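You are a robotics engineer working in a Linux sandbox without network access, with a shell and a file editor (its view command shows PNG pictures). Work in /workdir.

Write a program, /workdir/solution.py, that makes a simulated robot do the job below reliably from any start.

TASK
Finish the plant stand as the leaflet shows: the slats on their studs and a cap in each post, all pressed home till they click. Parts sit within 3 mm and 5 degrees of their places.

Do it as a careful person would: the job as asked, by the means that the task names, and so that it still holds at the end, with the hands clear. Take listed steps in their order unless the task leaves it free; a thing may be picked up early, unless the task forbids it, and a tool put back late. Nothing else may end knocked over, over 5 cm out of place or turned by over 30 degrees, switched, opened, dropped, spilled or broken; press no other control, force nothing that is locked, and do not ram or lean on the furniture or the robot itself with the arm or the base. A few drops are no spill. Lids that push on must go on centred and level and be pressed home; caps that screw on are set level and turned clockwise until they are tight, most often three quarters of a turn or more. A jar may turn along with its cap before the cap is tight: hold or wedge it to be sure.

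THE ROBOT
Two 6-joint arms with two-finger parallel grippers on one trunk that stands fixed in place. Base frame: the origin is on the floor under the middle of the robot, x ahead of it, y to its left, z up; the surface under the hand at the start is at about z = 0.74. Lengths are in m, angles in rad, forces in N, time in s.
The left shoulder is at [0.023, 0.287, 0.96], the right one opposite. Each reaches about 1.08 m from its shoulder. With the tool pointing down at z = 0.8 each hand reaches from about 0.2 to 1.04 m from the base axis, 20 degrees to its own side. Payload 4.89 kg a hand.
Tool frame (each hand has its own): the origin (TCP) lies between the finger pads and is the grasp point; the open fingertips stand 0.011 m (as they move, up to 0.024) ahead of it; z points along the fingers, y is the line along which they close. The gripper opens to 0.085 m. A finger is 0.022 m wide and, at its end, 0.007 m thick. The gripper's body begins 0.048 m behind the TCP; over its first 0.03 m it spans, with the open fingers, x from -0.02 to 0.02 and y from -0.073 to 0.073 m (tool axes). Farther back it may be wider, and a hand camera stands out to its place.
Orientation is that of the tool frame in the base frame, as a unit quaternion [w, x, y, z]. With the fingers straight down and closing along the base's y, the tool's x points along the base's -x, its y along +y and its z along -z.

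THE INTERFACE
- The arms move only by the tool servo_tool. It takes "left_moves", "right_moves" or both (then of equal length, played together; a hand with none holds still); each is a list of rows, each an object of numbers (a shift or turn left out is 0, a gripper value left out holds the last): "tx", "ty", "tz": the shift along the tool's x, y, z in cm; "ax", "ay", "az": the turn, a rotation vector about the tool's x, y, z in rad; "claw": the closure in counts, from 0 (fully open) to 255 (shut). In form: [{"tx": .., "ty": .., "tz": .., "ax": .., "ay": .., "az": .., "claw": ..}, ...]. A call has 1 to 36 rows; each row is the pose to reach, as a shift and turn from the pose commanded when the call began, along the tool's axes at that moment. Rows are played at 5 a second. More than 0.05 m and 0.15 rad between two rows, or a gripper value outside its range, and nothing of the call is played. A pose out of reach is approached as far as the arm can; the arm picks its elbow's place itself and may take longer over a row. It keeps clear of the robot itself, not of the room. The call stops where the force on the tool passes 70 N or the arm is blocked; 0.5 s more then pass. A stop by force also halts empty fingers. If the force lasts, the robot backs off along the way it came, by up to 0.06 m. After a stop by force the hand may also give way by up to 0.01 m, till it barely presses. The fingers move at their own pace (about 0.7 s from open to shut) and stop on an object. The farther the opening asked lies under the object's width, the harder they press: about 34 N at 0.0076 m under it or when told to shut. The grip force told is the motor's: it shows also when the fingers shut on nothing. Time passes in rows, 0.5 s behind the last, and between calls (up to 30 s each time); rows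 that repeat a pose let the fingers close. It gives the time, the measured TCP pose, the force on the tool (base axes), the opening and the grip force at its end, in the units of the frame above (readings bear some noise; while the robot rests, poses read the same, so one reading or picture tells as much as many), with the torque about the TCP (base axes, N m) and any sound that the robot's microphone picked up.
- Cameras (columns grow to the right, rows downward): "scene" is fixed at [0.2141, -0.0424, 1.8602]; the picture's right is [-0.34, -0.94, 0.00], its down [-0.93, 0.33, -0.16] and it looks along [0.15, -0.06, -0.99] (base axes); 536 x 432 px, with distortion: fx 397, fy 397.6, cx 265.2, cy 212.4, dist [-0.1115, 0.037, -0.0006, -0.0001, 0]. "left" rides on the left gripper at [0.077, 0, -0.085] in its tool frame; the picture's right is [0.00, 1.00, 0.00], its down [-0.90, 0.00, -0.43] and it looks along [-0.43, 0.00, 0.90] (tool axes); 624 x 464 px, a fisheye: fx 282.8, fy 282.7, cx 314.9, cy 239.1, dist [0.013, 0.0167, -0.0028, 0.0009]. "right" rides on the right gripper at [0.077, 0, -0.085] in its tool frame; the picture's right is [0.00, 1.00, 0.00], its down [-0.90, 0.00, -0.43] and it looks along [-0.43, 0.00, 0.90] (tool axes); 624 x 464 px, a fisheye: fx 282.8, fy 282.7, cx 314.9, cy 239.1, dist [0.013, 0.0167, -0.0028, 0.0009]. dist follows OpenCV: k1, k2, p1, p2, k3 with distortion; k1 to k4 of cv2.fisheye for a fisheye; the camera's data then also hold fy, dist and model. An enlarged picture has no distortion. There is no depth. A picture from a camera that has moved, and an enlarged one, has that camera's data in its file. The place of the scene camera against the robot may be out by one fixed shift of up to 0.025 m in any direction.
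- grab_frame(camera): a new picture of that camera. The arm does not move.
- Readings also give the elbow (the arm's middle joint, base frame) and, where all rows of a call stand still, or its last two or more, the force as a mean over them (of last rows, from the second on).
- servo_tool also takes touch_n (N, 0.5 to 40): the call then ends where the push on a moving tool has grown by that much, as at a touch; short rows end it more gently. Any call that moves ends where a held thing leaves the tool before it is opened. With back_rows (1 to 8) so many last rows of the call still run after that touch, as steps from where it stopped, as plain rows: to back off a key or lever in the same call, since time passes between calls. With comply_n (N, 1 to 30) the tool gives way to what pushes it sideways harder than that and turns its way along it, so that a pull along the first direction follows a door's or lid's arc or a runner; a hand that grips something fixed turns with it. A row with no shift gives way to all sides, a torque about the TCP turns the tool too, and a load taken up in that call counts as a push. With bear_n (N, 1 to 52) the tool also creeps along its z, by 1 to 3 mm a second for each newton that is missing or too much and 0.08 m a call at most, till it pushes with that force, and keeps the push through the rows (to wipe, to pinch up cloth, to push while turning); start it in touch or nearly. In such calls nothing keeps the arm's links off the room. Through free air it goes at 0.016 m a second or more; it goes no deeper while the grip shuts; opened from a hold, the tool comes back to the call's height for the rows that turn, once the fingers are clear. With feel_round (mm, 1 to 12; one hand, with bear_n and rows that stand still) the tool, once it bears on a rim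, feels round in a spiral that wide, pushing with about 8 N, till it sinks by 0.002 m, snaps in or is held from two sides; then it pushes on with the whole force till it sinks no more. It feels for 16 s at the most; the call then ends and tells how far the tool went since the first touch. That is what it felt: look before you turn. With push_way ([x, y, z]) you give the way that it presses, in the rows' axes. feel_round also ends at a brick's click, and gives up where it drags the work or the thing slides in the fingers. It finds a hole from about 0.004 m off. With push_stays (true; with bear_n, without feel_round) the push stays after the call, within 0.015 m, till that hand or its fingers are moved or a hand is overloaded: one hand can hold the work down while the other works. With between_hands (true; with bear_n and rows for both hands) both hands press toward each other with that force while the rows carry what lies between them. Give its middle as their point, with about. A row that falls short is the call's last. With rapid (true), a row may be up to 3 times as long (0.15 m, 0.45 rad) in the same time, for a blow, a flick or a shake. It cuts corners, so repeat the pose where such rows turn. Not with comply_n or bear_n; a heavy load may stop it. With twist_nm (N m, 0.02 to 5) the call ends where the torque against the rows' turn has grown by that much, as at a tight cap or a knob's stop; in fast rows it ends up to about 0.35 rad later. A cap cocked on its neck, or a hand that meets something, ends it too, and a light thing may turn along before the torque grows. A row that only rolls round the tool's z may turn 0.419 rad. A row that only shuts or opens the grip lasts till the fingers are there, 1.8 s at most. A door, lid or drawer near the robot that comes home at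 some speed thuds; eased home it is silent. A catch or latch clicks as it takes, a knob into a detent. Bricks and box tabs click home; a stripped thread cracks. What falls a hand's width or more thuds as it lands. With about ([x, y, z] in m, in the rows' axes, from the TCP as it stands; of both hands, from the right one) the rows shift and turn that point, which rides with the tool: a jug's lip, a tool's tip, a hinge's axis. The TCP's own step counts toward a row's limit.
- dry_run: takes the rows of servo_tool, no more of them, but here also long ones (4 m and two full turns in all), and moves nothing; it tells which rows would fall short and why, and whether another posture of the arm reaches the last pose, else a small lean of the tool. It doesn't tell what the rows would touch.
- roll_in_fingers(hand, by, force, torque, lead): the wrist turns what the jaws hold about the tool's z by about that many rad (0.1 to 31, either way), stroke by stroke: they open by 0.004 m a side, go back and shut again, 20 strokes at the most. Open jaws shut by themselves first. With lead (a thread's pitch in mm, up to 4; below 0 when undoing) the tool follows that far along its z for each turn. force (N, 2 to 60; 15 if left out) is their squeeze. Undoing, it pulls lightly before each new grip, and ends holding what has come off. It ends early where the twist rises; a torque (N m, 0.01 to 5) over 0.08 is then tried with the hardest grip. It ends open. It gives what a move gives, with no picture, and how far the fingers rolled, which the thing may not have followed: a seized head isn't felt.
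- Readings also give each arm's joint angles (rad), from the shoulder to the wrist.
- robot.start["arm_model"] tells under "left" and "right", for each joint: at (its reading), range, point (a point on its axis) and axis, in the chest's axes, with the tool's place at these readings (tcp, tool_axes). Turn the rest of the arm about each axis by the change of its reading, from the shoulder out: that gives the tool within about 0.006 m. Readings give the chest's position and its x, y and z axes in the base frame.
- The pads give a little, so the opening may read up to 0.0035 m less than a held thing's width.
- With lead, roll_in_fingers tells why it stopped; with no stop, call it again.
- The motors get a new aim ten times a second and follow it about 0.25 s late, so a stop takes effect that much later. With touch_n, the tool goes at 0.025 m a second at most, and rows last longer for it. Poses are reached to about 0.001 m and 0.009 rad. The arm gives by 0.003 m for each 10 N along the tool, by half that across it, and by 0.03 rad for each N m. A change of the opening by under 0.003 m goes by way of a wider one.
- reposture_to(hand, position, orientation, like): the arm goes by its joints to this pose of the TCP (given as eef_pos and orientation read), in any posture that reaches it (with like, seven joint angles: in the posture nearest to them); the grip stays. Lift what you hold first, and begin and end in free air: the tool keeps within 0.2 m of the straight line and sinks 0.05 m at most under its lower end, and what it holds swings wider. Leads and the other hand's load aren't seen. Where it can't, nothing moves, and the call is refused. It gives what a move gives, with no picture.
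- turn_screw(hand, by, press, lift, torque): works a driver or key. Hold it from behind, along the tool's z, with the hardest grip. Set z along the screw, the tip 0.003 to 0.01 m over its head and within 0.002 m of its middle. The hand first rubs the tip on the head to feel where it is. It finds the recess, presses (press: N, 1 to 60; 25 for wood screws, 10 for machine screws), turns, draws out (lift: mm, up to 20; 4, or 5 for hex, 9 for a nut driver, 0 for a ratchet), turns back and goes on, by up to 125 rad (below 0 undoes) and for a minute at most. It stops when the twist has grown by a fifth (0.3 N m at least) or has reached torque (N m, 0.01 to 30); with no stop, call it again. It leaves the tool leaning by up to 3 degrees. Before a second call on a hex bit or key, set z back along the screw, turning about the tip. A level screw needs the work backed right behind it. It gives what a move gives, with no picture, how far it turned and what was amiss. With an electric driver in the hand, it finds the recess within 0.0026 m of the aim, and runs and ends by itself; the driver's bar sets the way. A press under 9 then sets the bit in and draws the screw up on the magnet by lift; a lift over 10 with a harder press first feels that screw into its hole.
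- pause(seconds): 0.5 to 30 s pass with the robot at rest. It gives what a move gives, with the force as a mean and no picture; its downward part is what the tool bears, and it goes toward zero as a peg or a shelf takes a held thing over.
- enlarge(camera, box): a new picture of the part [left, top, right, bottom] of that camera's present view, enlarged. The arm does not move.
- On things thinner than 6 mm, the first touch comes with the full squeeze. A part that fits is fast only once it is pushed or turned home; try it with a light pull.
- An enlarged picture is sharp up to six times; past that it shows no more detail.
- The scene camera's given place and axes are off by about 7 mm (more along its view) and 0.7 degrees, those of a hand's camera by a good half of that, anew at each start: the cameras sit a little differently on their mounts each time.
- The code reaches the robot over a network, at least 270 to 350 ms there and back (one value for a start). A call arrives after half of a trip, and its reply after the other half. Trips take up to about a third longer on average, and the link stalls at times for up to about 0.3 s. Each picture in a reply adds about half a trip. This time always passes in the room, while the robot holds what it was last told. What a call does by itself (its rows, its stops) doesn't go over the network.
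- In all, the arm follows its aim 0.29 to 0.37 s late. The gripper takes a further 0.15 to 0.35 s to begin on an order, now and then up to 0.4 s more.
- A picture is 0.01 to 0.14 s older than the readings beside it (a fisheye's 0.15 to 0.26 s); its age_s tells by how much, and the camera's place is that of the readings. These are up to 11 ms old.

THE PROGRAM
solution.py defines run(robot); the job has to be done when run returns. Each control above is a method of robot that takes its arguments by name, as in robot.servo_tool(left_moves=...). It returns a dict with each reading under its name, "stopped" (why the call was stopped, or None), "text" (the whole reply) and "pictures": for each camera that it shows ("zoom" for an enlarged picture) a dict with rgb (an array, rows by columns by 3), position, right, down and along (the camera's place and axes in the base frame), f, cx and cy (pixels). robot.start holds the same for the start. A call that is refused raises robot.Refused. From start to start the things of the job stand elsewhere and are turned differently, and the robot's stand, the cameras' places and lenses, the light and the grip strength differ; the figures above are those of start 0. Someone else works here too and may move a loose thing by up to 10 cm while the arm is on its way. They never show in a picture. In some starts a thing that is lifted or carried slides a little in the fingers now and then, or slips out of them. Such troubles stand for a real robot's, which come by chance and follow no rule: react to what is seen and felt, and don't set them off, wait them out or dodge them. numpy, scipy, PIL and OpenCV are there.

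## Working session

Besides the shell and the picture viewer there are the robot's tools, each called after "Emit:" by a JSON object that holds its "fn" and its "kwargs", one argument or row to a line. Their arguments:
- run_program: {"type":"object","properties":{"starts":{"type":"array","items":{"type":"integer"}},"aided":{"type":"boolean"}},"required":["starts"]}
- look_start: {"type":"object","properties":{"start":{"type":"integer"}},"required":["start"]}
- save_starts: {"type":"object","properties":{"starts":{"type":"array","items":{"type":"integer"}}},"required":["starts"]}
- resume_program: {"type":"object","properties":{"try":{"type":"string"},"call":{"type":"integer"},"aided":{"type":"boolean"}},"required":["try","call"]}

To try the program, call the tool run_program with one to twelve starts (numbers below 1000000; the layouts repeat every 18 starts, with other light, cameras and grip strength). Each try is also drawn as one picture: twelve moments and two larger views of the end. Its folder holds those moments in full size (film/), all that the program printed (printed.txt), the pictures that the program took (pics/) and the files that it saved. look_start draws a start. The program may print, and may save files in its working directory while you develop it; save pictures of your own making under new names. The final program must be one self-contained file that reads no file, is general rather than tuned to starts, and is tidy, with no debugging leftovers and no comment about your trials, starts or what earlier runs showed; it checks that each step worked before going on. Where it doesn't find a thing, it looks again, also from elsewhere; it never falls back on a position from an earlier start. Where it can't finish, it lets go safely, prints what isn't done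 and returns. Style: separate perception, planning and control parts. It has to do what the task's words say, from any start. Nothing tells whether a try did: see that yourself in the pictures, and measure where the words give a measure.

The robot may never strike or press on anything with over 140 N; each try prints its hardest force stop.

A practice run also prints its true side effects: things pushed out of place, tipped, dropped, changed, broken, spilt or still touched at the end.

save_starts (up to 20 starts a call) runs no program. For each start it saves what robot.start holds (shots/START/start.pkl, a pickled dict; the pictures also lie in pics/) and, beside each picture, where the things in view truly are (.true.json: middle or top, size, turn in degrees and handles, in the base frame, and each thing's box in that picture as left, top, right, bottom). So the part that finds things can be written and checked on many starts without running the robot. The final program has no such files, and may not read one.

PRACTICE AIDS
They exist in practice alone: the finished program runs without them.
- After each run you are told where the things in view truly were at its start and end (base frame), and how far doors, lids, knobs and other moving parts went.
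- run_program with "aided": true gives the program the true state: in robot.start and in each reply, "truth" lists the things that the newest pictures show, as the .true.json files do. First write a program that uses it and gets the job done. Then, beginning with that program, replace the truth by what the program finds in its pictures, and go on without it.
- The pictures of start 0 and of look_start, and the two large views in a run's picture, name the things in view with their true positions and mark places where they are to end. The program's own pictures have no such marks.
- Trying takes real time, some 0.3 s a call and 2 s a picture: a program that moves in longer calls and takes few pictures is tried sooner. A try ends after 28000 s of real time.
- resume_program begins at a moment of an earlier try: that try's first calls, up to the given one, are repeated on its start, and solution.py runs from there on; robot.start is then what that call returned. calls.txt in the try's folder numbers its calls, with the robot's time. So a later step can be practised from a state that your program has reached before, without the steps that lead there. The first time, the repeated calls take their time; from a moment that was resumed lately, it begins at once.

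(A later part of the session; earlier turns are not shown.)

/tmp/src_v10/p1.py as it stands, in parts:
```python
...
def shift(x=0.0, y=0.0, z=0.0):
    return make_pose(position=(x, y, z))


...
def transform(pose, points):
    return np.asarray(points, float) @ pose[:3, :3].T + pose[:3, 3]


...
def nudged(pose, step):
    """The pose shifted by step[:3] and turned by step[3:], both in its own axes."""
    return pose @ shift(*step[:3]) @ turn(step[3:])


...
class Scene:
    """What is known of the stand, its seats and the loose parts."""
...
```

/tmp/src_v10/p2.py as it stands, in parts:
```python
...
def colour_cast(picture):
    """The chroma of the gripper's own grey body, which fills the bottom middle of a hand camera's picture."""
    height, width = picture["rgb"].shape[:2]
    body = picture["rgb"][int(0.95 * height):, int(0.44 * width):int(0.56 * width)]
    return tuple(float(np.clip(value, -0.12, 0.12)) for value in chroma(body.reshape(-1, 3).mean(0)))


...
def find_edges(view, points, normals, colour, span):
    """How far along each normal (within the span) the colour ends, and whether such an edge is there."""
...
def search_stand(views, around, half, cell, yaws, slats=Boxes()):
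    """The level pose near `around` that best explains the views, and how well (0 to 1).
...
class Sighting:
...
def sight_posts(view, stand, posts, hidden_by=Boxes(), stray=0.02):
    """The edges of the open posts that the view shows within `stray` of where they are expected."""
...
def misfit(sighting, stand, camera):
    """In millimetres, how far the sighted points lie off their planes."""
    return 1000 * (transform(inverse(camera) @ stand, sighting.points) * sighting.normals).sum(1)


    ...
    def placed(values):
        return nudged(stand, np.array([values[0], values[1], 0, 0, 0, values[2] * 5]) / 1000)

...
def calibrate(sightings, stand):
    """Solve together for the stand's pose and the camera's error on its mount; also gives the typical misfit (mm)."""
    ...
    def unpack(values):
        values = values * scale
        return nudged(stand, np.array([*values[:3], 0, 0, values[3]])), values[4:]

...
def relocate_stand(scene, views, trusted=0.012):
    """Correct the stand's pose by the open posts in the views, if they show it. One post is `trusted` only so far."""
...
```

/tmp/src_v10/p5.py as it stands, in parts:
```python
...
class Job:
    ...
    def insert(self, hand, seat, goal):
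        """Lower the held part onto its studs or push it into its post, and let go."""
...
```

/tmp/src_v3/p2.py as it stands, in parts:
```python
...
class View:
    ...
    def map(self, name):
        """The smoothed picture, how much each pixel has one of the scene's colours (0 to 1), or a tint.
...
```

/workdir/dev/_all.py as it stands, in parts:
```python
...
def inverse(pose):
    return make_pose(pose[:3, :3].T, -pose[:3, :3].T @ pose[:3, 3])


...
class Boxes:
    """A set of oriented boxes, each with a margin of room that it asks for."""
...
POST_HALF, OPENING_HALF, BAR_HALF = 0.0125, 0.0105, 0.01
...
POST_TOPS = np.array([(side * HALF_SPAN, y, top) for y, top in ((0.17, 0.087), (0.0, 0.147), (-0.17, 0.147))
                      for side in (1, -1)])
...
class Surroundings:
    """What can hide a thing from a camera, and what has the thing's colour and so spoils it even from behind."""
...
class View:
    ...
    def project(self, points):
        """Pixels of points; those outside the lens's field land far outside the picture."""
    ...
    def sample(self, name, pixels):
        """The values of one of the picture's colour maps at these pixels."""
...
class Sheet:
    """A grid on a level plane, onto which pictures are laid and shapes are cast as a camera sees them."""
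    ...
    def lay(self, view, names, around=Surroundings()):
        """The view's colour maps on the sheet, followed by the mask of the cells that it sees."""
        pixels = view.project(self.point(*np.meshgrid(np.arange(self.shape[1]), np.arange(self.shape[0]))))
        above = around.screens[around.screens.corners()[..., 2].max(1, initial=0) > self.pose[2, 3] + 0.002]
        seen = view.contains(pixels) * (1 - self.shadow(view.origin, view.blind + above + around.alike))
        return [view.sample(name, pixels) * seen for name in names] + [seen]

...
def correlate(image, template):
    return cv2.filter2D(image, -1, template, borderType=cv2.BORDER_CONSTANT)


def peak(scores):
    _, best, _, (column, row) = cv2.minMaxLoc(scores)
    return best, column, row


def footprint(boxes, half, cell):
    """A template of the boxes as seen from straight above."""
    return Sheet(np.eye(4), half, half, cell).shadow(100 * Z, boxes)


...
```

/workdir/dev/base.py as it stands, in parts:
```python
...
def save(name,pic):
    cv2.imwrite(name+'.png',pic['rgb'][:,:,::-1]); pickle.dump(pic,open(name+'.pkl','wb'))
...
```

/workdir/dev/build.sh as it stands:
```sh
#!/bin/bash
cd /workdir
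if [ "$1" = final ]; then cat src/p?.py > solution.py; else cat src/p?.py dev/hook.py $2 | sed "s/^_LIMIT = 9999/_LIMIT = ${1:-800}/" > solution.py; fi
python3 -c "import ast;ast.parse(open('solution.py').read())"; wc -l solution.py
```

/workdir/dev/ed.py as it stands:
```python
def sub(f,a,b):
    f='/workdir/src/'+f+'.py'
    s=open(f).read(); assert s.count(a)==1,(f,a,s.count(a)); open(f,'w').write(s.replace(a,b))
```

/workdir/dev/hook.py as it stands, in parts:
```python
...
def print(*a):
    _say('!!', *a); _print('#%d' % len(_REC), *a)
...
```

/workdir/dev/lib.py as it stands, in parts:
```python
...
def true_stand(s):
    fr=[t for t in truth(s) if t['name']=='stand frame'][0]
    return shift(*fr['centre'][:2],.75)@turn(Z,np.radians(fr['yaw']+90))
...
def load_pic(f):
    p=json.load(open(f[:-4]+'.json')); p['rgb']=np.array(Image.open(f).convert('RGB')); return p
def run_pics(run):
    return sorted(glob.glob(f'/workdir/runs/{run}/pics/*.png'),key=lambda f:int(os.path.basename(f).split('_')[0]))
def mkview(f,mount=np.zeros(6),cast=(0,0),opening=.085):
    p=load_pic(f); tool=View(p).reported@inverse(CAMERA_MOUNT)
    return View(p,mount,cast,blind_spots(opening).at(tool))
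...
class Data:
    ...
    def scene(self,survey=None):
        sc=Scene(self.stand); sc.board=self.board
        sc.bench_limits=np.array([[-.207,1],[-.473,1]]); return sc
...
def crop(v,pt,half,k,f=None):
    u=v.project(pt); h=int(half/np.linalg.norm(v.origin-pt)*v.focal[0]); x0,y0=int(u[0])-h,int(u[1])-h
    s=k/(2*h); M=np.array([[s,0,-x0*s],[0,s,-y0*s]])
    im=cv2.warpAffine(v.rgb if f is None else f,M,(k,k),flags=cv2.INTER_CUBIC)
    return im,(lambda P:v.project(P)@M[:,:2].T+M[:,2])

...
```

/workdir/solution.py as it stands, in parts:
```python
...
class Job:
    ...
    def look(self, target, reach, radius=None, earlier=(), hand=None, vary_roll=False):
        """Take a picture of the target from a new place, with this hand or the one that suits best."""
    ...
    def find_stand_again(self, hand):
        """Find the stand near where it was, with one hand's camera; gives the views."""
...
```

View /tmp/a.png

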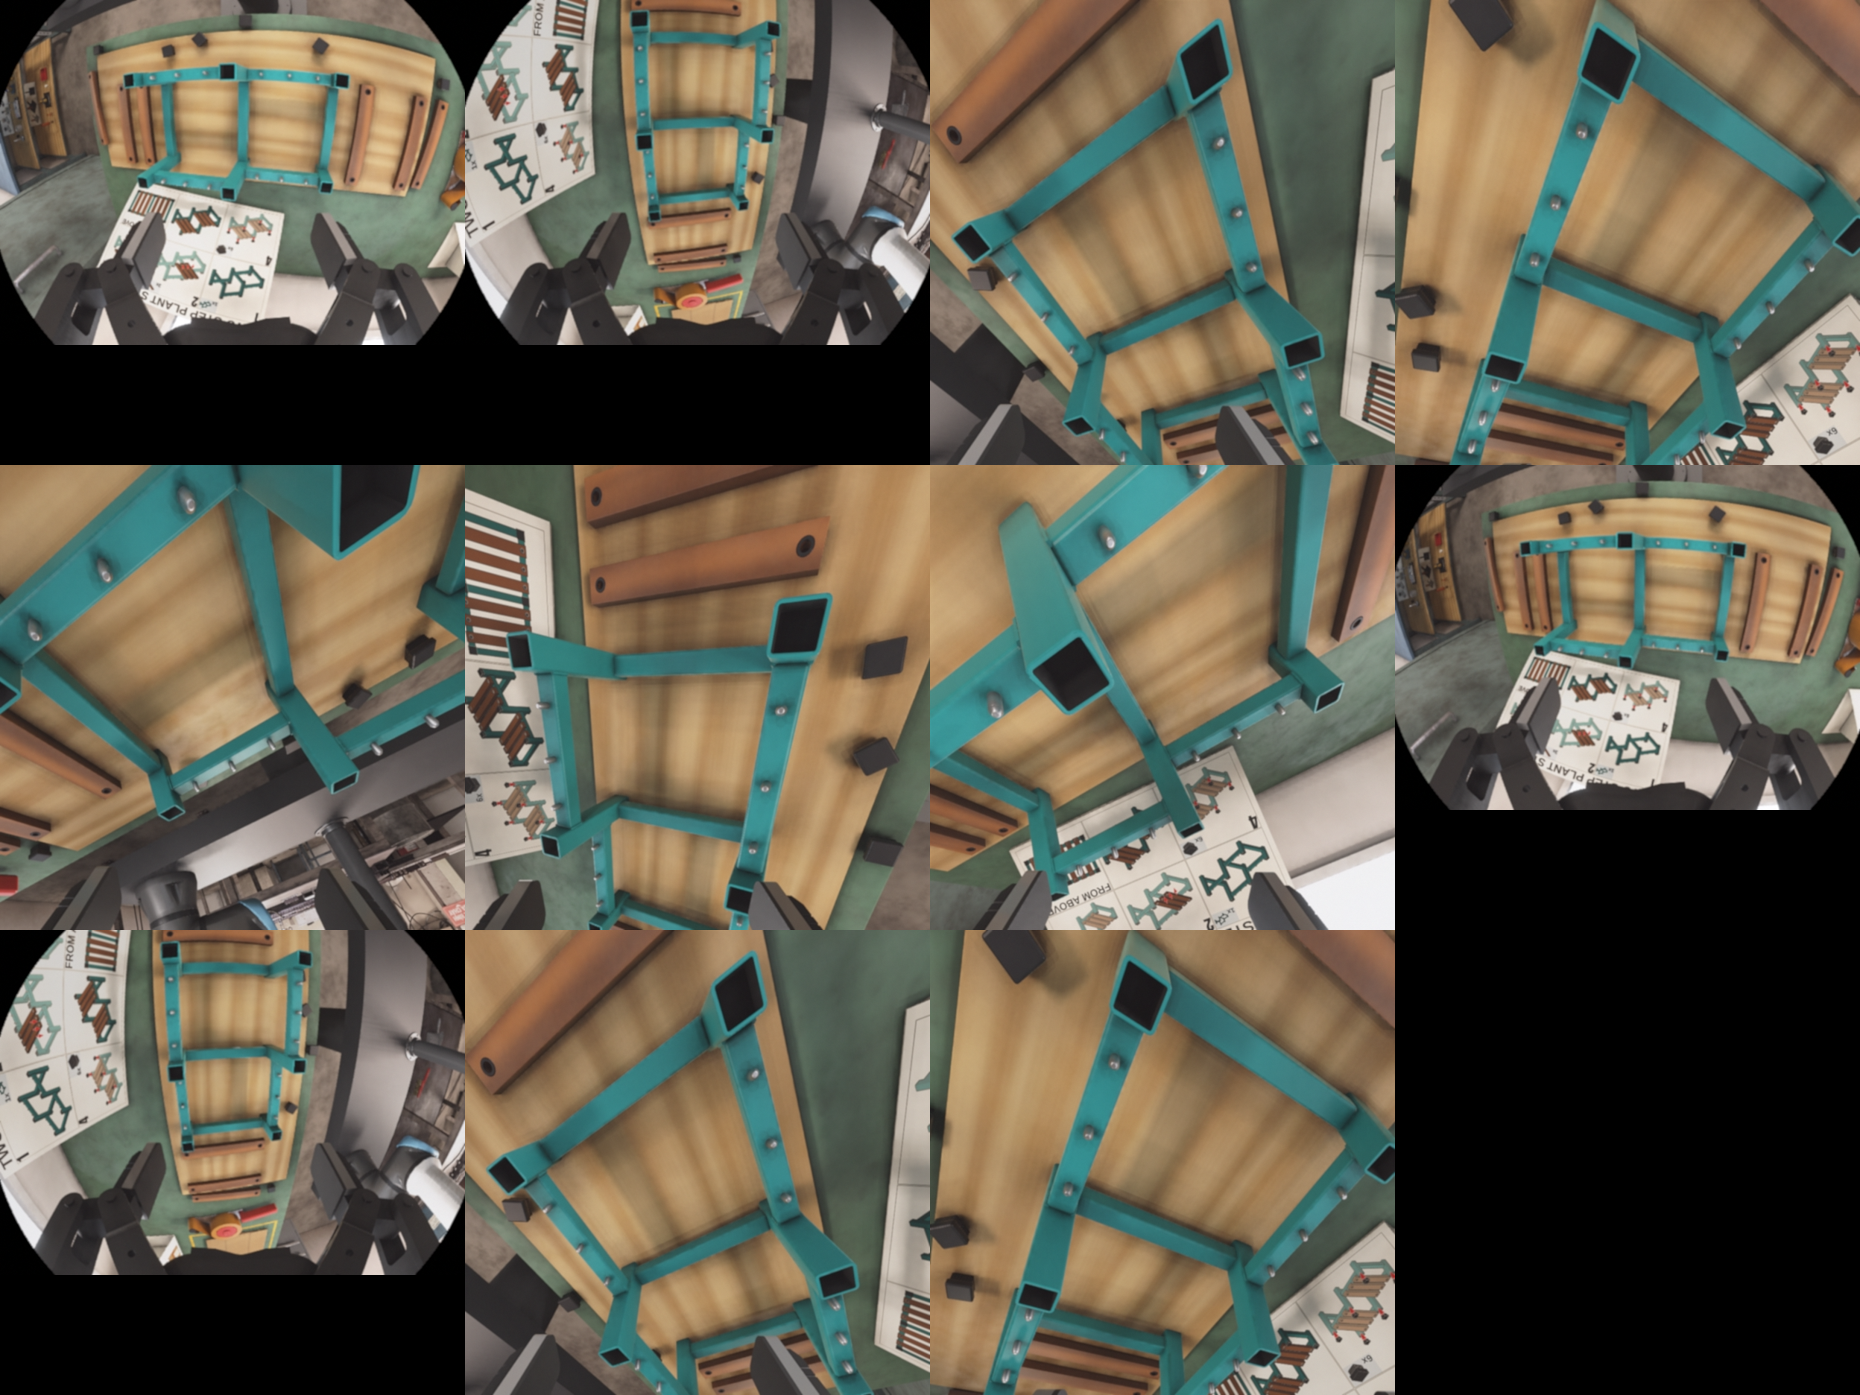

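```bash
cd /workdir; cat > dev/c84.py <<'E'
from lib import *
run=sys.argv[1]; s=int(run.split('start')[1])
F=[f for f in run_pics(run)[3:]]
cast=colour_cast(load_pic(f'/workdir/runs/{run}/pics/000_left.png')); print('cast',cast)
mount=np.zeros(6); stand=true_stand(s)@shift(.004,-.003)
for r in range(3):
    views=[mkview(f,mount,cast) for f in F[7*r:7*r+7]]
    for half, cell, yaws in (0.15, 0.005, np.arange(-45, 46, 3)), (0.015, 0.002, np.arange(-3, 3.1, 0.5)):
        stand, score = search_stand(views[:2], stand, half, cell, np.radians(yaws)); print('search',score,stand[:3,3])
    for stray in 0.025, 0.006:
        found = [sight_posts(view, stand, list(range(6)), stray=stray) for view in views]
        print(r,stray,[[x.post for x in f] for f in found])
        if sum(map(bool, found)) < 6: print('too few'); 
        stand, mount, typical = calibrate(sum(found, []), stand)
        for view in views: view.pose = nudged(view.reported, mount)
        print('  typical',typical,mount,stand[:3,3], [[round(float(np.median(np.abs(misfit(x,stand,x.view.pose)))),2) for x in f] for f in found])
E
python3 dev/c84.py 034_start84; grep -n "def viewpoints" -A42 src/p3.py; grep -n "def picture" -A28 src/p4.py
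```

```text
cast (0.07743005633207378, -0.022424674999424354)
search 0.7605835050344467 [0.474 0.037 0.75 ]
search 0.9024910628795624 [0.4762 0.0409 0.75  ]
0 0.025 [[], [], [0, 1, 2, 3], [1, 2, 3], [1, 2], [2, 4, 5], [0, 3]]
too few
  typical 0.206798199987656 [-0.0018  0.0011  0.0057 -0.0011 -0.0052 -0.0034] [0.4803 0.0395 0.7505] [[], [], [0.17, 0.23, 0.25, 0.32], [0.15, 0.52, 0.29], [0.31, 0.11], [0.23, 0.2, 0.19], [0.4, 0.14]]
0 0.006 [[], [], [0, 1, 2, 3], [1, 2, 3], [1, 2], [2, 4, 5], [0, 3]]
too few
  typical 0.22496544643588884 [-0.0018  0.001   0.0057 -0.0016 -0.005  -0.0035] [0.4803 0.0394 0.7505] [[], [], [0.16, 0.29, 0.29, 0.41], [0.16, 0.58, 0.25], [1.1, 0.13], [0.33, 0.22, 0.18], [0.41, 0.14]]
search 0.8202779293060303 [0.4803 0.0394 0.7505]
search 0.9694600105285645 [0.4803 0.0374 0.7505]
1 0.025 [[], [], [0, 1, 2, 3], [0, 1, 2, 3], [1, 2], [3, 4, 5], [3]]
too few
  typical 0.22412990414128614 [-0.0018  0.0006  0.0058 -0.0026 -0.0047 -0.0043] [0.4803 0.0393 0.7501] [[], [], [0.17, 0.25, 0.27, 0.54], [0.3, 0.18, 0.24, 0.26], [0.57, 0.16], [0.23, 0.27, 0.12], [0.32]]
1 0.006 [[], [], [0, 1, 2, 3], [0, 1, 2, 3], [1, 2], [3, 4, 5], [3]]
too few
  typical 0.22504670953590356 [-0.0018  0.0007  0.0059 -0.0022 -0.0048 -0.0045] [0.4802 0.0394 0.7501] [[], [], [0.17, 0.27, 0.27, 0.28], [0.29, 0.19, 0.41, 0.25], [0.47, 0.14], [0.27, 0.3, 0.14], [0.25]]
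search 0.8452247828245163 [0.4802 0.0394 0.7501]
search 0.9852436184883118 [0.4801 0.0374 0.7501]
2 0.025 [[], [], [0, 1], [0, 1], [0, 1, 3], [2, 3, 5], [3]]
too few
  typical 0.2109991361436414 [-0.002   0.0005  0.0053 -0.005  -0.005  -0.0038] [0.4801 0.0395 0.7501] [[], [], [0.22, 0.22], [0.1, 0.35], [0.44, 0.15, 0.13], [0.21, 0.34, 0.13], [0.15]]
2 0.006 [[], [], [0, 1], [0, 1], [0, 1, 3], [2, 3, 5], [3]]
too few
  typical 0.2181291710366233 [-0.0019  0.0006  0.0054 -0.0044 -0.005  -0.0042] [0.4802 0.0395 0.7501] [[], [], [0.22, 0.24], [0.1, 0.37], [0.49, 0.16, 0.18], [0.15, 0.34, 0.09], [0.14]]
303:    def viewpoints(self, target, reach, gear, now, earlier=(), vary_roll=False):
304-        """A few (cost, tool pose) that show the target from about `reach` away and unlike the earlier views."""
305-        options = []
306-        for attitude, stretch in itertools.product(attitudes(), (1.0, 1.3, 1.7)):
307-            sight = attitude[:3, :3] @ SIGHT_LINE
308-            pose = shift(*target - stretch * reach * sight - (attitude @ CAMERA_MOUNT)[:3, 3]) @ attitude
309-            posture = self.arm.posture(pose)
310-            if posture is None or posture.strain > 1 or pose[2, 3] > 1.2:
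311-                continue
312-            cost = (abs(angle_between(sight, -Z) - 0.35) + 0.4 * lean(pose) + 2 * (stretch - 1)
313-                    + 0.3 * posture.strain + 0.08 * abs(posture.roll - self.arm.roll(now)) + self.arm.crossing(pose))
314-            for view in earlier:
315-                cost += 2 * math.exp(-(angle_between(sight, unit(target - view.origin)) / 0.4) ** 2)
316-                cost += vary_roll * math.exp(-angle_between(pose[:3, 1], view.pose[:3, 0]) ** 2)
317-            options.append((cost, pose))
318-        around = target + 0.018 * np.array([Z, X, Y, -X, -Y])
319-        screens, floor = self.scene.assembly(), self.scene.off_bench()
320-        screens = screens[[screens[index:index + 1].gap_to(Boxes([target], [(0.02,) * 3])) > 0
321-                           for index in range(len(screens))]]
322-        free = (option for option in sorted(options, key=lambda option: option[0])
323-                if self.allows([option[1]], gear, room=0.025))
324-
325-        def spoilt(eye):
326-            return (3 * screens.crossed_by(eye, around) + 1.5 * floor.crossed_by(eye, around, beyond=9)).mean()
327-
328-        return [(cost + spoilt((pose @ CAMERA_MOUNT)[:3, 3]), pose) for cost, pose in itertools.islice(free, 40)]
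329-
330-    def pressing(self, point, now):
331-        """The tool pose at which the shut fingertips rest on a point from above; None if there is none."""
332-        poses = [fingertips_at(point, attitude) for attitude in (make_pose(now[:3, :3]), *attitudes())]
333-        return next((pose for pose in sorted(poses, key=lambda pose: 3 * lean(pose) + turn_between(pose, now))
334-                     if self.allows([shift(z=0.004) @ pose, shift(z=0.02) @ pose], hand_shape(0))), None)
335-
336-    # ----- Shoves and slides
337-
338-    def shove(self, part, way, length):
339-        """The easiest way to slide the part so far along a level direction; None if there is none."""
340-        heading, gear = turn(Z, math.atan2(way[1], way[0])), hand_shape(0)
341-        for (point, from_behind), attitude in itertools.product(shoving_spots(part, way), attitudes()[::3]):
342-            start, travel = fingertips_at(point, heading @ attitude), way * (length + from_behind * RUN_UP)
343-            end = shift(*travel) @ start
344-            if not self.allows([start, end, approach_to(end)], gear):
345-                continue
150:    def picture(self, around=None):
151-        """A new view: the whole picture, or an enlargement that takes in these points."""
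152-        if around is None:
153-            picture = self.link.call("grab_frame", camera=self.side)["pictures"][self.side]
154-        else:
155-            lens, size = self.first_view, np.array(self.first_view.rgb.shape[1::-1])
156-            pixels = lens.project(transform(lens.pose @ inverse(self.pose @ CAMERA_MOUNT), around))
157-            pixels = np.clip(pixels[pixels[:, 0] > -999], 0, size)
158-            half = np.clip(np.ptp(pixels, axis=0).max() / 2 + 8, 45, 200)
159-            middle = np.clip((pixels.min(0) + pixels.max(0)) / 2, half, size - half)
160-            box = [int(value) for value in (*middle - half, *middle + half)]
161-            picture = self.link.call("enlarge", camera=self.side, box=box)["pictures"]["zoom"]
162-        self.bias = self.bias + 0.5 * (View(picture).reported @ inverse(CAMERA_MOUNT) - self.pose)[:3, 3]
163-        return self._view(picture)
```

```bash
cd /workdir; cat > dev/c84b.py <<'E'
from lib import *
import _all
run=sys.argv[1]; s=int(run.split('start')[1])
F=[f for f in run_pics(run)[3:]]
cast=colour_cast(load_pic(f'/workdir/runs/{run}/pics/000_left.png'))
mount=np.array([-0.0018,0.0007,0.0059,-0.0022,-0.0048,-0.0045]); stand=true_stand(s)
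cell=.0005
hole, mouth, rim = (footprint(Boxes([(0, 0, 0)], [(half, half, 0)]), 0.014, cell) for half in (OPENING_HALF - 0.002, OPENING_HALF - 0.0005, POST_HALF - 0.0005))
rim=rim-mouth
rows=[]
for f in F[:4]:
    view=mkview(f,mount,cast); row=[]
    out=[]
    for post in range(6):
        top = stand @ shift(*POST_TOPS[post])
        sheet = Sheet(top, .02, .02, cell)
        teal, grey, seen = sheet.lay(view, ["teal", "grey"], Surroundings())
        a=correlate(2 * grey - seen, hole / hole.sum()); b=correlate(2 * teal - seen, rim / rim.sum())
        sc,c,r=peak((a+b)[14:-14,14:-14]); u=view.project(top[:3,3])
        out.append((round(sc,2),round(float(a[r+14,c+14]),2),round(float(b[r+14,c+14]),2),view.sample('smooth',u[None,None])[0,0].round().astype(int).tolist()))
        im,_=crop(view,top[:3,3],.02,150)
        row.append(np.hstack([im,cv2.resize((np.dstack([grey,teal,teal])*255).astype(np.uint8),(150,150))]))
    print(out); rows.append(np.hstack(row))
Image.fromarray(np.vstack(rows)).save('/tmp/a.png')
E
python3 dev/c84b.py 034_start84; ls -d runs/*start* | tr '\n' ' '
```

```text
[(0.64, -0.26, 0.9, [35, 32, 33]), (0.54, -0.07, 0.61, [31, 29, 31]), (0.92, -0.08, 1.0, [41, 37, 37]), (0.8, 0.15, 0.65, [31, 29, 31]), (0.11, 0.04, 0.08, [40, 35, 36]), (0.06, -0.29, 0.35, [33, 31, 32])]
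[(-0.35, -0.38, 0.02, [30, 28, 30]), (-0.39, -0.57, 0.18, [30, 29, 31]), (0.75, 0.16, 0.59, [29, 27, 28]), (0.71, -0.1, 0.81, [33, 30, 31]), (0.93, 0.29, 0.63, [28, 26, 27]), (0.92, 0.01, 0.91, [30, 27, 29])]
[(1.93, 1.0, 0.94, [29, 27, 29]), (1.69, 0.83, 0.86, [31, 27, 29]), (1.86, 0.86, 1.0, [30, 28, 29]), (1.38, 0.4, 0.98, [32, 30, 31]), (0.0, 0.0, 0.0, [0, 0, 0]), (0.0, 0.0, 0.0, [0, 0, 0])]
[(1.2, 0.62, 0.58, [35, 32, 33]), (1.96, 1.0, 0.96, [31, 29, 29]), (1.26, 0.43, 0.83, [35, 33, 33]), (1.82, 0.84, 0.99, [32, 31, 32]), (0.0, 0.0, 0.0, [0, 0, 0]), (0.0, 0.0, 0.0, [0, 0, 0])]
runs/003_start5 runs/004_start16 runs/005_start0 runs/006_start0 runs/007_start0 runs/008_start0 runs/009_start1 runs/009_start16 runs/009_start5 runs/009_start6 runs/010_start0 runs/011_start11 runs/011_start16 runs/011_start17 runs/011_start2 runs/011_start21 runs/011_start24 runs/011_start26 runs/011_start33 runs/011_start4 runs/011_start5 runs/011_start7 runs/011_start9 runs/012_start16 runs/012_start17 runs/012_start5 runs/012_start6 runs/013_start1 runs/013_start11 runs/013_start16 runs/013_start17 runs/014_start38 runs/014_start44 runs/014_start45 runs/014_start51 runs/015_start54 runs/015_start57 runs/015_start58 runs/015_start61 runs/015_start64 runs/016_start54 runs/016_start66 runs/016_start67 runs/016_start68 runs/017_start1 runs/017_start11 runs/017_start6 runs/018_start2 runs/019_start11 runs/019_start20 runs/019_start6 runs/020_start11 runs/021_start6 runs/022_start6 runs/023_start20 runs/024_start69 runs/024_start70 runs/024_start71 runs/024_start72 runs/024_start73 runs/025_start73 runs/026_start74 runs/026_start75 runs/026_start76 runs/026_start77 runs/026_start78 runs/027_start79 runs/027_start80 runs/027_start81 runs/027_start82 runs/027_start83 runs/029_start83 runs/030_start83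 runs/031_start18 runs/031_start19 runs/031_start24 runs/031_start25 runs/032_start25 runs/033_start25 runs/034_start84 runs/034_start85 runs/034_start86 runs/034_start87 runs/034_start88 
```

View /tmp/a.png

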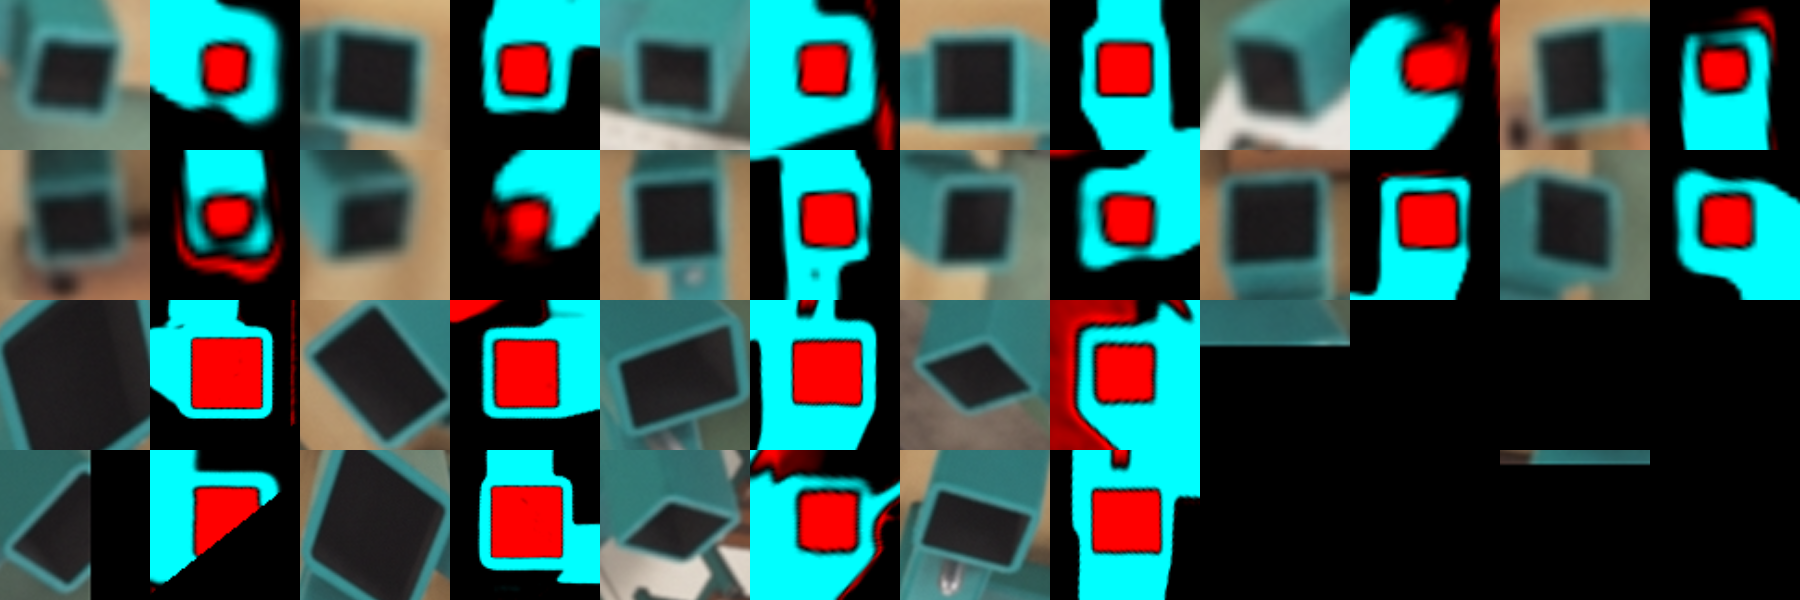

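```bash
cd /workdir; cat > dev/calall.py <<'E'
from lib import *
import _all
from multiprocessing import Pool
RUNS=[os.path.basename(r) for r in sorted(glob.glob('/workdir/runs/*start*')) if os.path.basename(r)[:3] in ('015','024','026','027','034','017','019','031') or r.endswith(('016_start66','016_start67','016_start68'))]
def sets(run):
    F=run_pics(run)[3:]
    out=[]
    for side in 'left','right':
        for i in range(min(40,len(F)-6)):
            n=[os.path.basename(f) for f in F[i:i+7]]
            if all(side in x for x in n[:2]) and all('zoom' in x for x in n[2:]): out.append((side,F[i:i+7])); break
    return out
def one(run):
    s=int(run.split('start')[1]); res=[]
    for side,F in sets(run):
        cast=colour_cast(load_pic(f'/workdir/runs/{run}/pics/000_{side}.png'))
        T=true_stand(s); stand=T@shift(.004,-.003)
        views=[mkview(f,np.zeros(6),cast) for f in F]
        for stray in 0.025, 0.006:
            found = [sight_posts(view, stand, list(range(6)), stray=stray) for view in views]
            stand, mount, typical = calibrate(sum(found, []), stand)
            for view in views: view.pose = nudged(view.reported, mount)
        far=[x for f in found[:2] for x in f]; zs=[x for f in found[2:] for x in f]
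        med=lambda S:float(np.median(np.abs(np.concatenate([misfit(x,stand,x.view.pose) for x in S])))) if S else 0
        res.append((run,side,[len(f) for f in found],typical,med(far),med(zs),(inverse(T)@stand)[:3,3]*1000,mount,sum(len(x.points) for x in far)))
    return res
if __name__=='__main__':
    with Pool(2) as p: R=sum(p.map(one,RUNS),[])
    pickle.dump(R,open(f'/tmp/cal_{sys.argv[1]}.pkl','wb'))
    for r in sorted(R,key=lambda r:sum(r[2][:2]))[:8]+sorted(R,key=lambda r:-r[3])[:5]: print(r[0],r[1],r[2],'typ %.2f far %.2f zoom %.2f'%r[3:6],r[6].round(1),r[8])
    E=np.array([r[6] for r in R]); print(len(R),'err mean',E.mean(0),'sd',E.std(0),'typ',np.percentile([r[3] for r in R],[50,90,100]),'far',np.mean([sum(r[2][:2]) for r in R]),'zoom',np.mean([sum(r[2][2:]) for r in R]))
    D={}
    for r in R: D.setdefault(r[0],[]).append(r[6])
    d=np.array([v[0]-v[1] for v in D.values() if len(v)==2]); print('left-right',d.mean(0),d.std(0))
E
time python3 dev/calall.py old
```

```text
034_start84 left [0, 0, 4, 3, 2, 3, 2] typ 0.22 far 0.00 zoom 0.22 [ 0.3 -0.6  0.5] 0
026_start75 left [0, 1, 4, 3, 2, 3, 2] typ 0.24 far 0.78 zoom 0.24 [-0.4  0.5  0.2] 17
027_start81 left [1, 0, 4, 3, 3, 3, 2] typ 0.20 far 0.75 zoom 0.19 [-0.1  0.4  0.4] 18
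017_start11 right [2, 0, 2, 4, 4, 4, 2] typ 0.16 far 0.54 zoom 0.16 [ 1.6  0.2 -0.4] 32
026_start76 right [2, 0, 3, 4, 3, 3, 2] typ 0.21 far 0.91 zoom 0.20 [ 0.2 -0.6 -0.5] 32
031_start18 right [2, 0, 3, 4, 3, 3, 2] typ 0.20 far 0.63 zoom 0.19 [ 0.5  1.2 -0.4] 42
031_start19 left [2, 0, 3, 1, 3, 3, 1] typ 0.22 far 0.67 zoom 0.21 [0.1 0.8 0.6] 31
034_start88 right [2, 0, 3, 2, 3, 3, 2] typ 0.18 far 0.37 zoom 0.17 [-0.7  0.5 -0.5] 28
026_start77 right [4, 4, 3, 4, 3, 3, 2] typ 0.28 far 0.52 zoom 0.23 [ 0.5 -0.4 -0.6] 167
024_start69 left [2, 1, 2, 4, 1, 3, 3] typ 0.28 far 0.72 zoom 0.26 [-0.3  0.3 -0. ] 53
015_start57 left [4, 3, 4, 3, 3, 3, 2] typ 0.25 far 0.37 zoom 0.22 [-0.  -0.5  0. ] 141
015_start64 left [3, 4, 4, 4, 4, 4, 2] typ 0.24 far 0.59 zoom 0.23 [-0.1  0.4  0.3] 139
026_start75 left [0, 1, 4, 3, 2, 3, 2] typ 0.24 far 0.78 zoom 0.24 [-0.4  0.5  0.2] 17
75 err mean [ 0.1118  0.0805 -0.0511] sd [0.5248 0.47   0.4343] typ [0.1836 0.2374 0.2837] far 5.946666666666666 zoom 14.88
left-right [-0.3093  0.0168  0.7472] [0.7489 0.7196 0.2881]
real	0m30.088s
user	0m54.411s
sys	0m1.226s
```

```bash
cd /workdir; cat dev/ed.py; python3 - <<'E'
import sys; sys.path.insert(0,'dev')
from ed import sub
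sub('p2','''offsets, found = find_edges(view, points, normals, "grey", 0.0015)
        found &= ~(view.blind + others)''','''offsets, found = find_edges(view, points, normals, "dull", 0.0015)
        found &= ~(view.blind + others)''')
E
python3 dev/calall.py dull
```

```text
def sub(f,a,b):
    f='/workdir/src/'+f+'.py'
    s=open(f).read(); assert s.count(a)==1,(f,a,s.count(a)); open(f,'w').write(s.replace(a,b))
024_start69 left [2, 2, 2, 4, 1, 3, 3] typ 0.31 far 0.63 zoom 0.27 [-0.3  0.3 -0. ] 132
027_start81 left [3, 2, 4, 3, 3, 3, 2] typ 0.24 far 0.66 zoom 0.20 [0.1 0.4 0.2] 175
031_start19 left [3, 2, 4, 1, 3, 3, 1] typ 0.32 far 0.63 zoom 0.23 [0.1 0.7 0.6] 170
026_start75 left [2, 4, 4, 3, 2, 3, 2] typ 0.25 far 0.65 zoom 0.21 [-0.4  0.4  0.3] 204
015_start64 right [4, 3, 4, 3, 1, 4, 2] typ 0.20 far 0.33 zoom 0.17 [ 0.6 -0.5 -0.4] 242
016_start66 right [4, 3, 3, 2, 2, 4, 1] typ 0.23 far 0.41 zoom 0.17 [ 0.4  0.7 -0.6] 233
017_start11 left [3, 4, 4, 3, 5, 4, 1] typ 0.24 far 0.51 zoom 0.18 [0.6 0.1 0.3] 234
019_start11 left [3, 4, 4, 3, 5, 4, 1] typ 0.22 far 0.45 zoom 0.19 [0.6 0.1 0.3] 235
034_start88 left [4, 4, 3, 4, 2, 2, 1] typ 0.36 far 0.55 zoom 0.22 [-0.  -0.2  0.3] 264
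034_start84 left [3, 4, 4, 3, 2, 4, 2] typ 0.36 far 0.65 zoom 0.26 [ 0.2 -0.8  0.6] 234
016_start68 left [5, 4, 4, 4, 2, 3, 1] typ 0.33 far 0.61 zoom 0.22 [-0.2  0.4  0.3] 314
031_start19 left [3, 2, 4, 1, 3, 3, 1] typ 0.32 far 0.63 zoom 0.23 [0.1 0.7 0.6] 170
024_start73 left [3, 4, 3, 1, 3, 3, 2] typ 0.31 far 0.58 zoom 0.23 [ 0.   0.3 -0. ] 244
75 err mean [ 0.1087  0.0548 -0.0531] sd [0.5274 0.4763 0.4487] typ [0.2207 0.3059 0.3611] far 8.12 zoom 15.4
left-right [-0.2661 -0.0122  0.7676] [0.7312 0.7139 0.338 ]
```

```bash
cd /workdir; cat > dev/calb.py <<'E'
from calall import *
def two(run):
    s=int(run.split('start')[1]); res=[]
    for side,F in sets(run):
        cast=colour_cast(load_pic(f'/workdir/runs/{run}/pics/000_{side}.png'))
        T=true_stand(s); stand=T@shift(.004,-.003)
        views=[mkview(f,np.zeros(6),cast) for f in F]
        for stray in 0.025, 0.006:
            found = [sight_posts(view, stand, list(range(6)), stray=stray) for view in views]
            stand, mount, typical = calibrate(sum(found, []), stand)
            for view in views: view.pose = nudged(view.reported, mount)
        o=[]
        for S in sum(found[:2],[]),sum(found[2:],[]):
            M=[misfit(x,stand,x.view.pose) for x in S]
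            px=[np.linalg.norm(transform(stand,POST_TOPS[x.post])-x.view.origin)/x.view.focal[0]*1000 for x in S]
            o+= [np.mean([m.mean() for m in M]),np.mean([m.mean()/p for m,p in zip(M,px)]),np.median(np.abs(np.concatenate([m-m.mean() for m in M])))]
        print(run,side,np.round(o,2))
for r in ['034_start84','034_start88','024_start69','026_start77','034_start85','015_start54']: two(r)
E
cd dev; python3 calb.py
```

```text
034_start84 left [-0.65 -0.55  0.24 -0.28 -0.39  0.16]
034_start88 left [-0.63 -0.52  0.26 -0.27 -0.38  0.17]
034_start88 right [-0.55 -0.47  0.2  -0.24 -0.34  0.1 ]
024_start69 left [-0.69 -0.6   0.37 -0.3  -0.43  0.11]
024_start69 right [-0.42 -0.35  0.29 -0.15 -0.22  0.15]
026_start77 left [-0.52 -0.42  0.21 -0.23 -0.33  0.08]
026_start77 right [-0.51 -0.44  0.23 -0.21 -0.33  0.16]
034_start85 left [-0.39 -0.32  0.17 -0.17 -0.24  0.12]
034_start85 right [-0.26 -0.21  0.2  -0.06 -0.09  0.09]
015_start54 left [-0.39 -0.31  0.2  -0.15 -0.19  0.08]
015_start54 right [-0.41 -0.34  0.27 -0.14 -0.2   0.1 ]
```

```bash
cd /workdir; python3 - <<'E'
import sys; sys.path.insert(0,'dev')
from ed import sub
sub('p2','''def misfit(sighting, stand, camera):
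    """In millimetres, how far the sighted points lie off their planes."""
    return 1000 * (transform(inverse(camera) @ stand, sighting.points) * sighting.normals).sum(1)
''','''def misfit(sighting, stand, camera, bleed):
    """In millimetres, how far the sighted points lie off their planes, if blur shifts all edges by `bleed` pixels."""
    points = transform(inverse(camera) @ stand, sighting.points)
    return 1000 * ((points * sighting.normals).sum(1) + bleed * np.linalg.norm(points, axis=1) / sighting.view.focal[0])
''')
sub('p2','''        return np.concatenate([misfit(one, placed(values), one.view.pose) for one in sightings] + [values * 0.2])

    result = least_squares(errors, np.zeros(3), loss="soft_l1", f_scale=0.2)
    return placed(result.x), float(np.median(np.abs(result.fun[:-3])))''','''        misfits = [misfit(one, placed(values), one.view.pose, values[3]) for one in sightings]
        return np.concatenate([*misfits, values * (0.2, 0.2, 0.2, 0.5)])

    result = least_squares(errors, np.zeros(4), loss="soft_l1", f_scale=0.2)
    return placed(result.x), float(np.median(np.abs(result.fun[:-4])))''')
sub('p2','''    scale = np.array([0.02, 0.02, 0.001, 0.05] + [0.004] * 3 + [0.007] * 3)
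''','''    scale = np.array([0.02, 0.02, 0.001, 0.05] + [0.004] * 3 + [0.007] * 3 + [0.5])
''')
sub('p2','''values[3]])), values[4:]

    def errors(values):
        pose, mount = unpack(values)
        misfits = [misfit(one, pose, nudged(one.view.reported, mount)) for one in sightings]''','''values[3]])), values[4:10], values[10]

    def errors(values):
        pose, mount, bleed = unpack(values)
        misfits = [misfit(one, pose, nudged(one.view.reported, mount), bleed) for one in sightings]''')
sub('p2','''    return *unpack(result.x), float(np.median(np.abs(result.fun[:-len(scale)])))''','''    return *unpack(result.x)[:2], float(np.median(np.abs(result.fun[:-len(scale)])))''')
E
sed -i 's/misfit(x,stand,x.view.pose)/misfit(x,stand,x.view.pose,.35)/' dev/calall.py
python3 dev/calall.py dullb; sed -i 's/normals, "dull", 0.0015)/normals, "grey", 0.0015)/' src/p2.py; python3 dev/calall.py greyb; sed -i 's/normals, "grey", 0.0015)/normals, "dull", 0.0015)/' src/p2.py; diff /tmp/src_v10/p2.py src/p2.py | head -8
```

```text
024_start69 left [2, 2, 2, 4, 1, 3, 3] typ 0.14 far 0.35 zoom 0.13 [-0.4  0.2 -0. ] 129
027_start81 left [3, 2, 4, 3, 3, 3, 2] typ 0.16 far 0.36 zoom 0.14 [0.1 0.3 0.2] 172
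031_start19 left [3, 2, 4, 1, 3, 3, 1] typ 0.12 far 0.24 zoom 0.09 [0.1 0.8 0.7] 172
026_start75 left [2, 4, 4, 3, 2, 3, 2] typ 0.15 far 0.37 zoom 0.11 [-0.4  0.4  0.3] 203
015_start64 right [4, 3, 4, 3, 1, 4, 2] typ 0.21 far 0.28 zoom 0.21 [ 0.6 -0.5 -0.4] 243
016_start66 right [4, 3, 3, 2, 2, 4, 1] typ 0.15 far 0.19 zoom 0.14 [ 0.4  0.7 -0.5] 234
017_start11 left [3, 4, 4, 3, 5, 4, 1] typ 0.16 far 0.22 zoom 0.13 [0.6 0.1 0.3] 234
019_start11 left [3, 4, 4, 3, 5, 4, 1] typ 0.15 far 0.22 zoom 0.13 [0.6 0.1 0.3] 236
015_start64 left [5, 4, 4, 4, 4, 4, 2] typ 0.23 far 0.23 zoom 0.20 [-0.1  0.2  0.2] 298
015_start64 right [4, 3, 4, 3, 1, 4, 2] typ 0.21 far 0.28 zoom 0.21 [ 0.6 -0.5 -0.4] 243
024_start71 right [4, 4, 2, 2, 3, 4, 1] typ 0.21 far 0.24 zoom 0.16 [ 1.3 -0.  -0.3] 281
024_start69 right [5, 4, 2, 1, 1, 3, 5] typ 0.20 far 0.28 zoom 0.16 [-0.2 -0.9 -0. ] 291
034_start88 left [4, 4, 3, 4, 2, 2, 1] typ 0.19 far 0.25 zoom 0.17 [-0.  -0.2  0.3] 265
75 err mean [ 0.1012  0.0488 -0.052 ] sd [0.5294 0.4824 0.4553] typ [0.1479 0.1877 0.2258] far 8.146666666666667 zoom 15.413333333333334
left-right [-0.2437 -0.0174  0.7689] [0.7277 0.7163 0.3525]
034_start84 left [0, 0, 4, 3, 2, 3, 2] typ 0.10 far 0.00 zoom 0.09 [ 0.3 -0.6  0.4] 0
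016_start67 right [1, 0, 5, 3, 1, 3, 1] typ 0.09 far 0.17 zoom 0.08 [-0.6  0.7 -0.5] 28
026_start75 left [0, 1, 4, 3, 2, 3, 2] typ 0.10 far 0.46 zoom 0.09 [-0.4  0.4  0.3] 18
027_start81 left [1, 0, 4, 3, 3, 3, 2] typ 0.12 far 0.39 zoom 0.11 [-0.1  0.4  0.5] 18
017_start11 right [1, 1, 2, 4, 4, 3, 2] typ 0.12 far 0.27 zoom 0.12 [ 1.6  0.1 -0.4] 37
019_start20 right [2, 0, 4, 3, 1, 2, 1] typ 0.14 far 0.18 zoom 0.14 [ 0.7  0.3 -0.5] 45
024_start69 left [1, 1, 2, 4, 1, 3, 3] typ 0.09 far 0.35 zoom 0.10 [-0.3  0.3 -0.1] 35
026_start76 right [1, 1, 3, 4, 3, 3, 2] typ 0.11 far 0.53 zoom 0.10 [ 0.2 -0.6 -0.5] 34
015_start64 left [3, 4, 4, 4, 4, 4, 2] typ 0.20 far 0.28 zoom 0.16 [-0.1  0.3  0.2] 140
024_start69 right [5, 4, 2, 1, 1, 3, 5] typ 0.19 far 0.26 zoom 0.17 [-0.2 -0.9 -0. ] 239
015_start64 right [3, 3, 4, 3, 1, 4, 2] typ 0.19 far 0.34 zoom 0.18 [ 0.6 -0.5 -0.4] 135
024_start71 right [4, 4, 2, 2, 3, 4, 1] typ 0.19 far 0.23 zoom 0.16 [ 1.3 -0.1 -0.3] 168
015_start61 right [4, 5, 2, 4, 4, 3, 2] typ 0.18 far 0.25 zoom 0.22 [-0.   0.9 -0.7] 196
75 err mean [ 0.1173  0.0537 -0.0679] sd [0.52   0.4695 0.4421] typ [0.1195 0.1625 0.1963] far 5.84 zoom 14.933333333333334
left-right [-0.2821  0.0265  0.7639] [0.7309 0.7178 0.3129]
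244c244
<         offsets, found = find_edges(view, points, normals, "grey", 0.0015)
---
>         offsets, found = find_edges(view, points, normals, "dull", 0.0015)
253,255c253,256
< def misfit(sighting, stand, camera):
<     """In millimetres, how far the sighted points lie off their planes."""
<     return 1000 * (transform(inverse(camera) @ stand, sighting.points) * sighting.normals).sum(1)
```

```bash
cd /workdir; cat > dev/rel.py <<'E'
from lib import *
from multiprocessing import Pool
C={(r[0],r[1]):r for r in pickle.load(open('/tmp/cal_dullb.pkl','rb'))}
def one(run):
    s=int(run.split('start')[1]); F=run_pics(run)[17:]; F=F[:int(len(F)*.42)]; out=[]
    for f in F:
        side='left' if 'left' in os.path.basename(f) else 'right' if 'right' in os.path.basename(f) else None
        if not side: continue
        cast=colour_cast(load_pic(f'/workdir/runs/{run}/pics/000_{side}.png'))
        r=C[run,side]; T=true_stand(s)@shift(*r[6]/1000); sc=Scene(T@shift(.002,-.001))
        v=mkview(f,r[7],cast)
        ok=relocate_stand(sc,[v]); d=np.linalg.norm(v.origin-transform(T,POST_TOPS),axis=1)
        near=POST_TOPS[d.argmin()]
        out.append((ok,np.linalg.norm(transform(sc.stand,near)-transform(T,near))*1000,d.min()))
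    return out
with Pool(2) as p: R=p.map(one,['034_start88','024_start69','026_start77','034_start85','015_start54','026_start75','027_start81','015_start64'])
for r in R:
    r=np.array(r); k=r[:,0]>0; n=r[:,2]<.2
    print(len(r),'ok',k.sum(),'near',n.sum(),(k&n).sum(),'err',np.percentile(r[k,1],[50,90,100]).round(2),'near',np.percentile(r[k&n,1],[50,90,100]).round(2))
E
python3 dev/rel.py; cp src/p2.py /tmp/p2_new.py; cp /tmp/src_v10/p2.py src/p2.py; echo old; python3 dev/rel.py; cp /tmp/p2_new.py src/p2.py; grep -n "relocate_stand\|confirm_stand" src/p5.py
```

```text
21 ok 11 near 12 7 err [0.38 0.67 0.77] near [0.41 0.71 0.77]
17 ok 8 near 8 4 err [0.55 0.69 0.72] near [0.49 0.63 0.66]
28 ok 14 near 19 11 err [0.28 0.57 0.63] near [0.28 0.34 0.46]
18 ok 10 near 12 6 err [0.3  0.59 1.4 ] near [0.23 0.32 0.34]
19 ok 14 near 14 12 err [0.34 0.65 0.8 ] near [0.37 0.66 0.8 ]
22 ok 10 near 13 7 err [0.3  0.54 0.65] near [0.3  0.37 0.45]
21 ok 11 near 14 9 err [0.39 0.62 0.71] near [0.39 0.62 0.71]
17 ok 13 near 11 9 err [0.36 0.52 0.65] near [0.34 0.39 0.49]
old
21 ok 9 near 12 7 err [0.61 1.   1.37] near [0.34 0.76 0.9 ]
17 ok 5 near 8 3 err [0.62 0.78 0.78] near [0.61 0.74 0.78]
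28 ok 13 near 19 10 err [0.25 0.54 0.76] near [0.25 0.44 0.46]
18 ok 9 near 12 6 err [0.21 0.5  0.94] near [0.27 0.37 0.39]
19 ok 13 near 14 11 err [0.32 0.69 0.74] near [0.34 0.69 0.74]
22 ok 6 near 13 5 err [0.39 0.66 0.82] near [0.33 0.49 0.51]
21 ok 9 near 14 9 err [0.47 0.71 0.71] near [0.47 0.71 0.71]
17 ok 11 near 11 9 err [0.3  0.38 0.38] near [0.28 0.38 0.38]
110:    def confirm_stand(self, hand, view, trusted):
113:        if relocate_stand(scene, [view], trusted):
117:        if not relocate_stand(scene, [view] + [hand.picture(ring(top, 0.03)) for top in tops], trusted):
127:        relocate_stand(scene, views[2:])
292:            self.confirm_stand(hand, view, trusted=0.0025 if seat.kind is SLAT else 0.012)
```

```bash
cd /workdir; python3 - <<'E'
import sys; sys.path.insert(0,'dev')
from ed import sub
sub('p5','''        scene = self.scene
        for _ in range(3):
            views = self.find_stand_again(hand)
''','''        scene, views = self.scene, []
        for _ in range(3):
            earlier, views = views[2:], self.find_stand_again(hand)
''')
sub('p5','''                views.append(self.look(transform(scene.stand, (0, y, 0.125)), reach, 0.14, views, hand, vary_roll=True))
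''','''                target = transform(scene.stand, (0, y, 0.125))
                views.append(self.look(target, reach, 0.14, earlier + views, hand, vary_roll=True))
''')
sub('p5','''if sum(map(bool, found)) < 6:''','''if sum(map(bool, found)) < 5:''')
sub('p5','''if typical < 0.3:''','''if typical < 0.35:''')
E
dev/build.sh final; awk 'length>120' solution.py
```

```text
2337 solution.py
```

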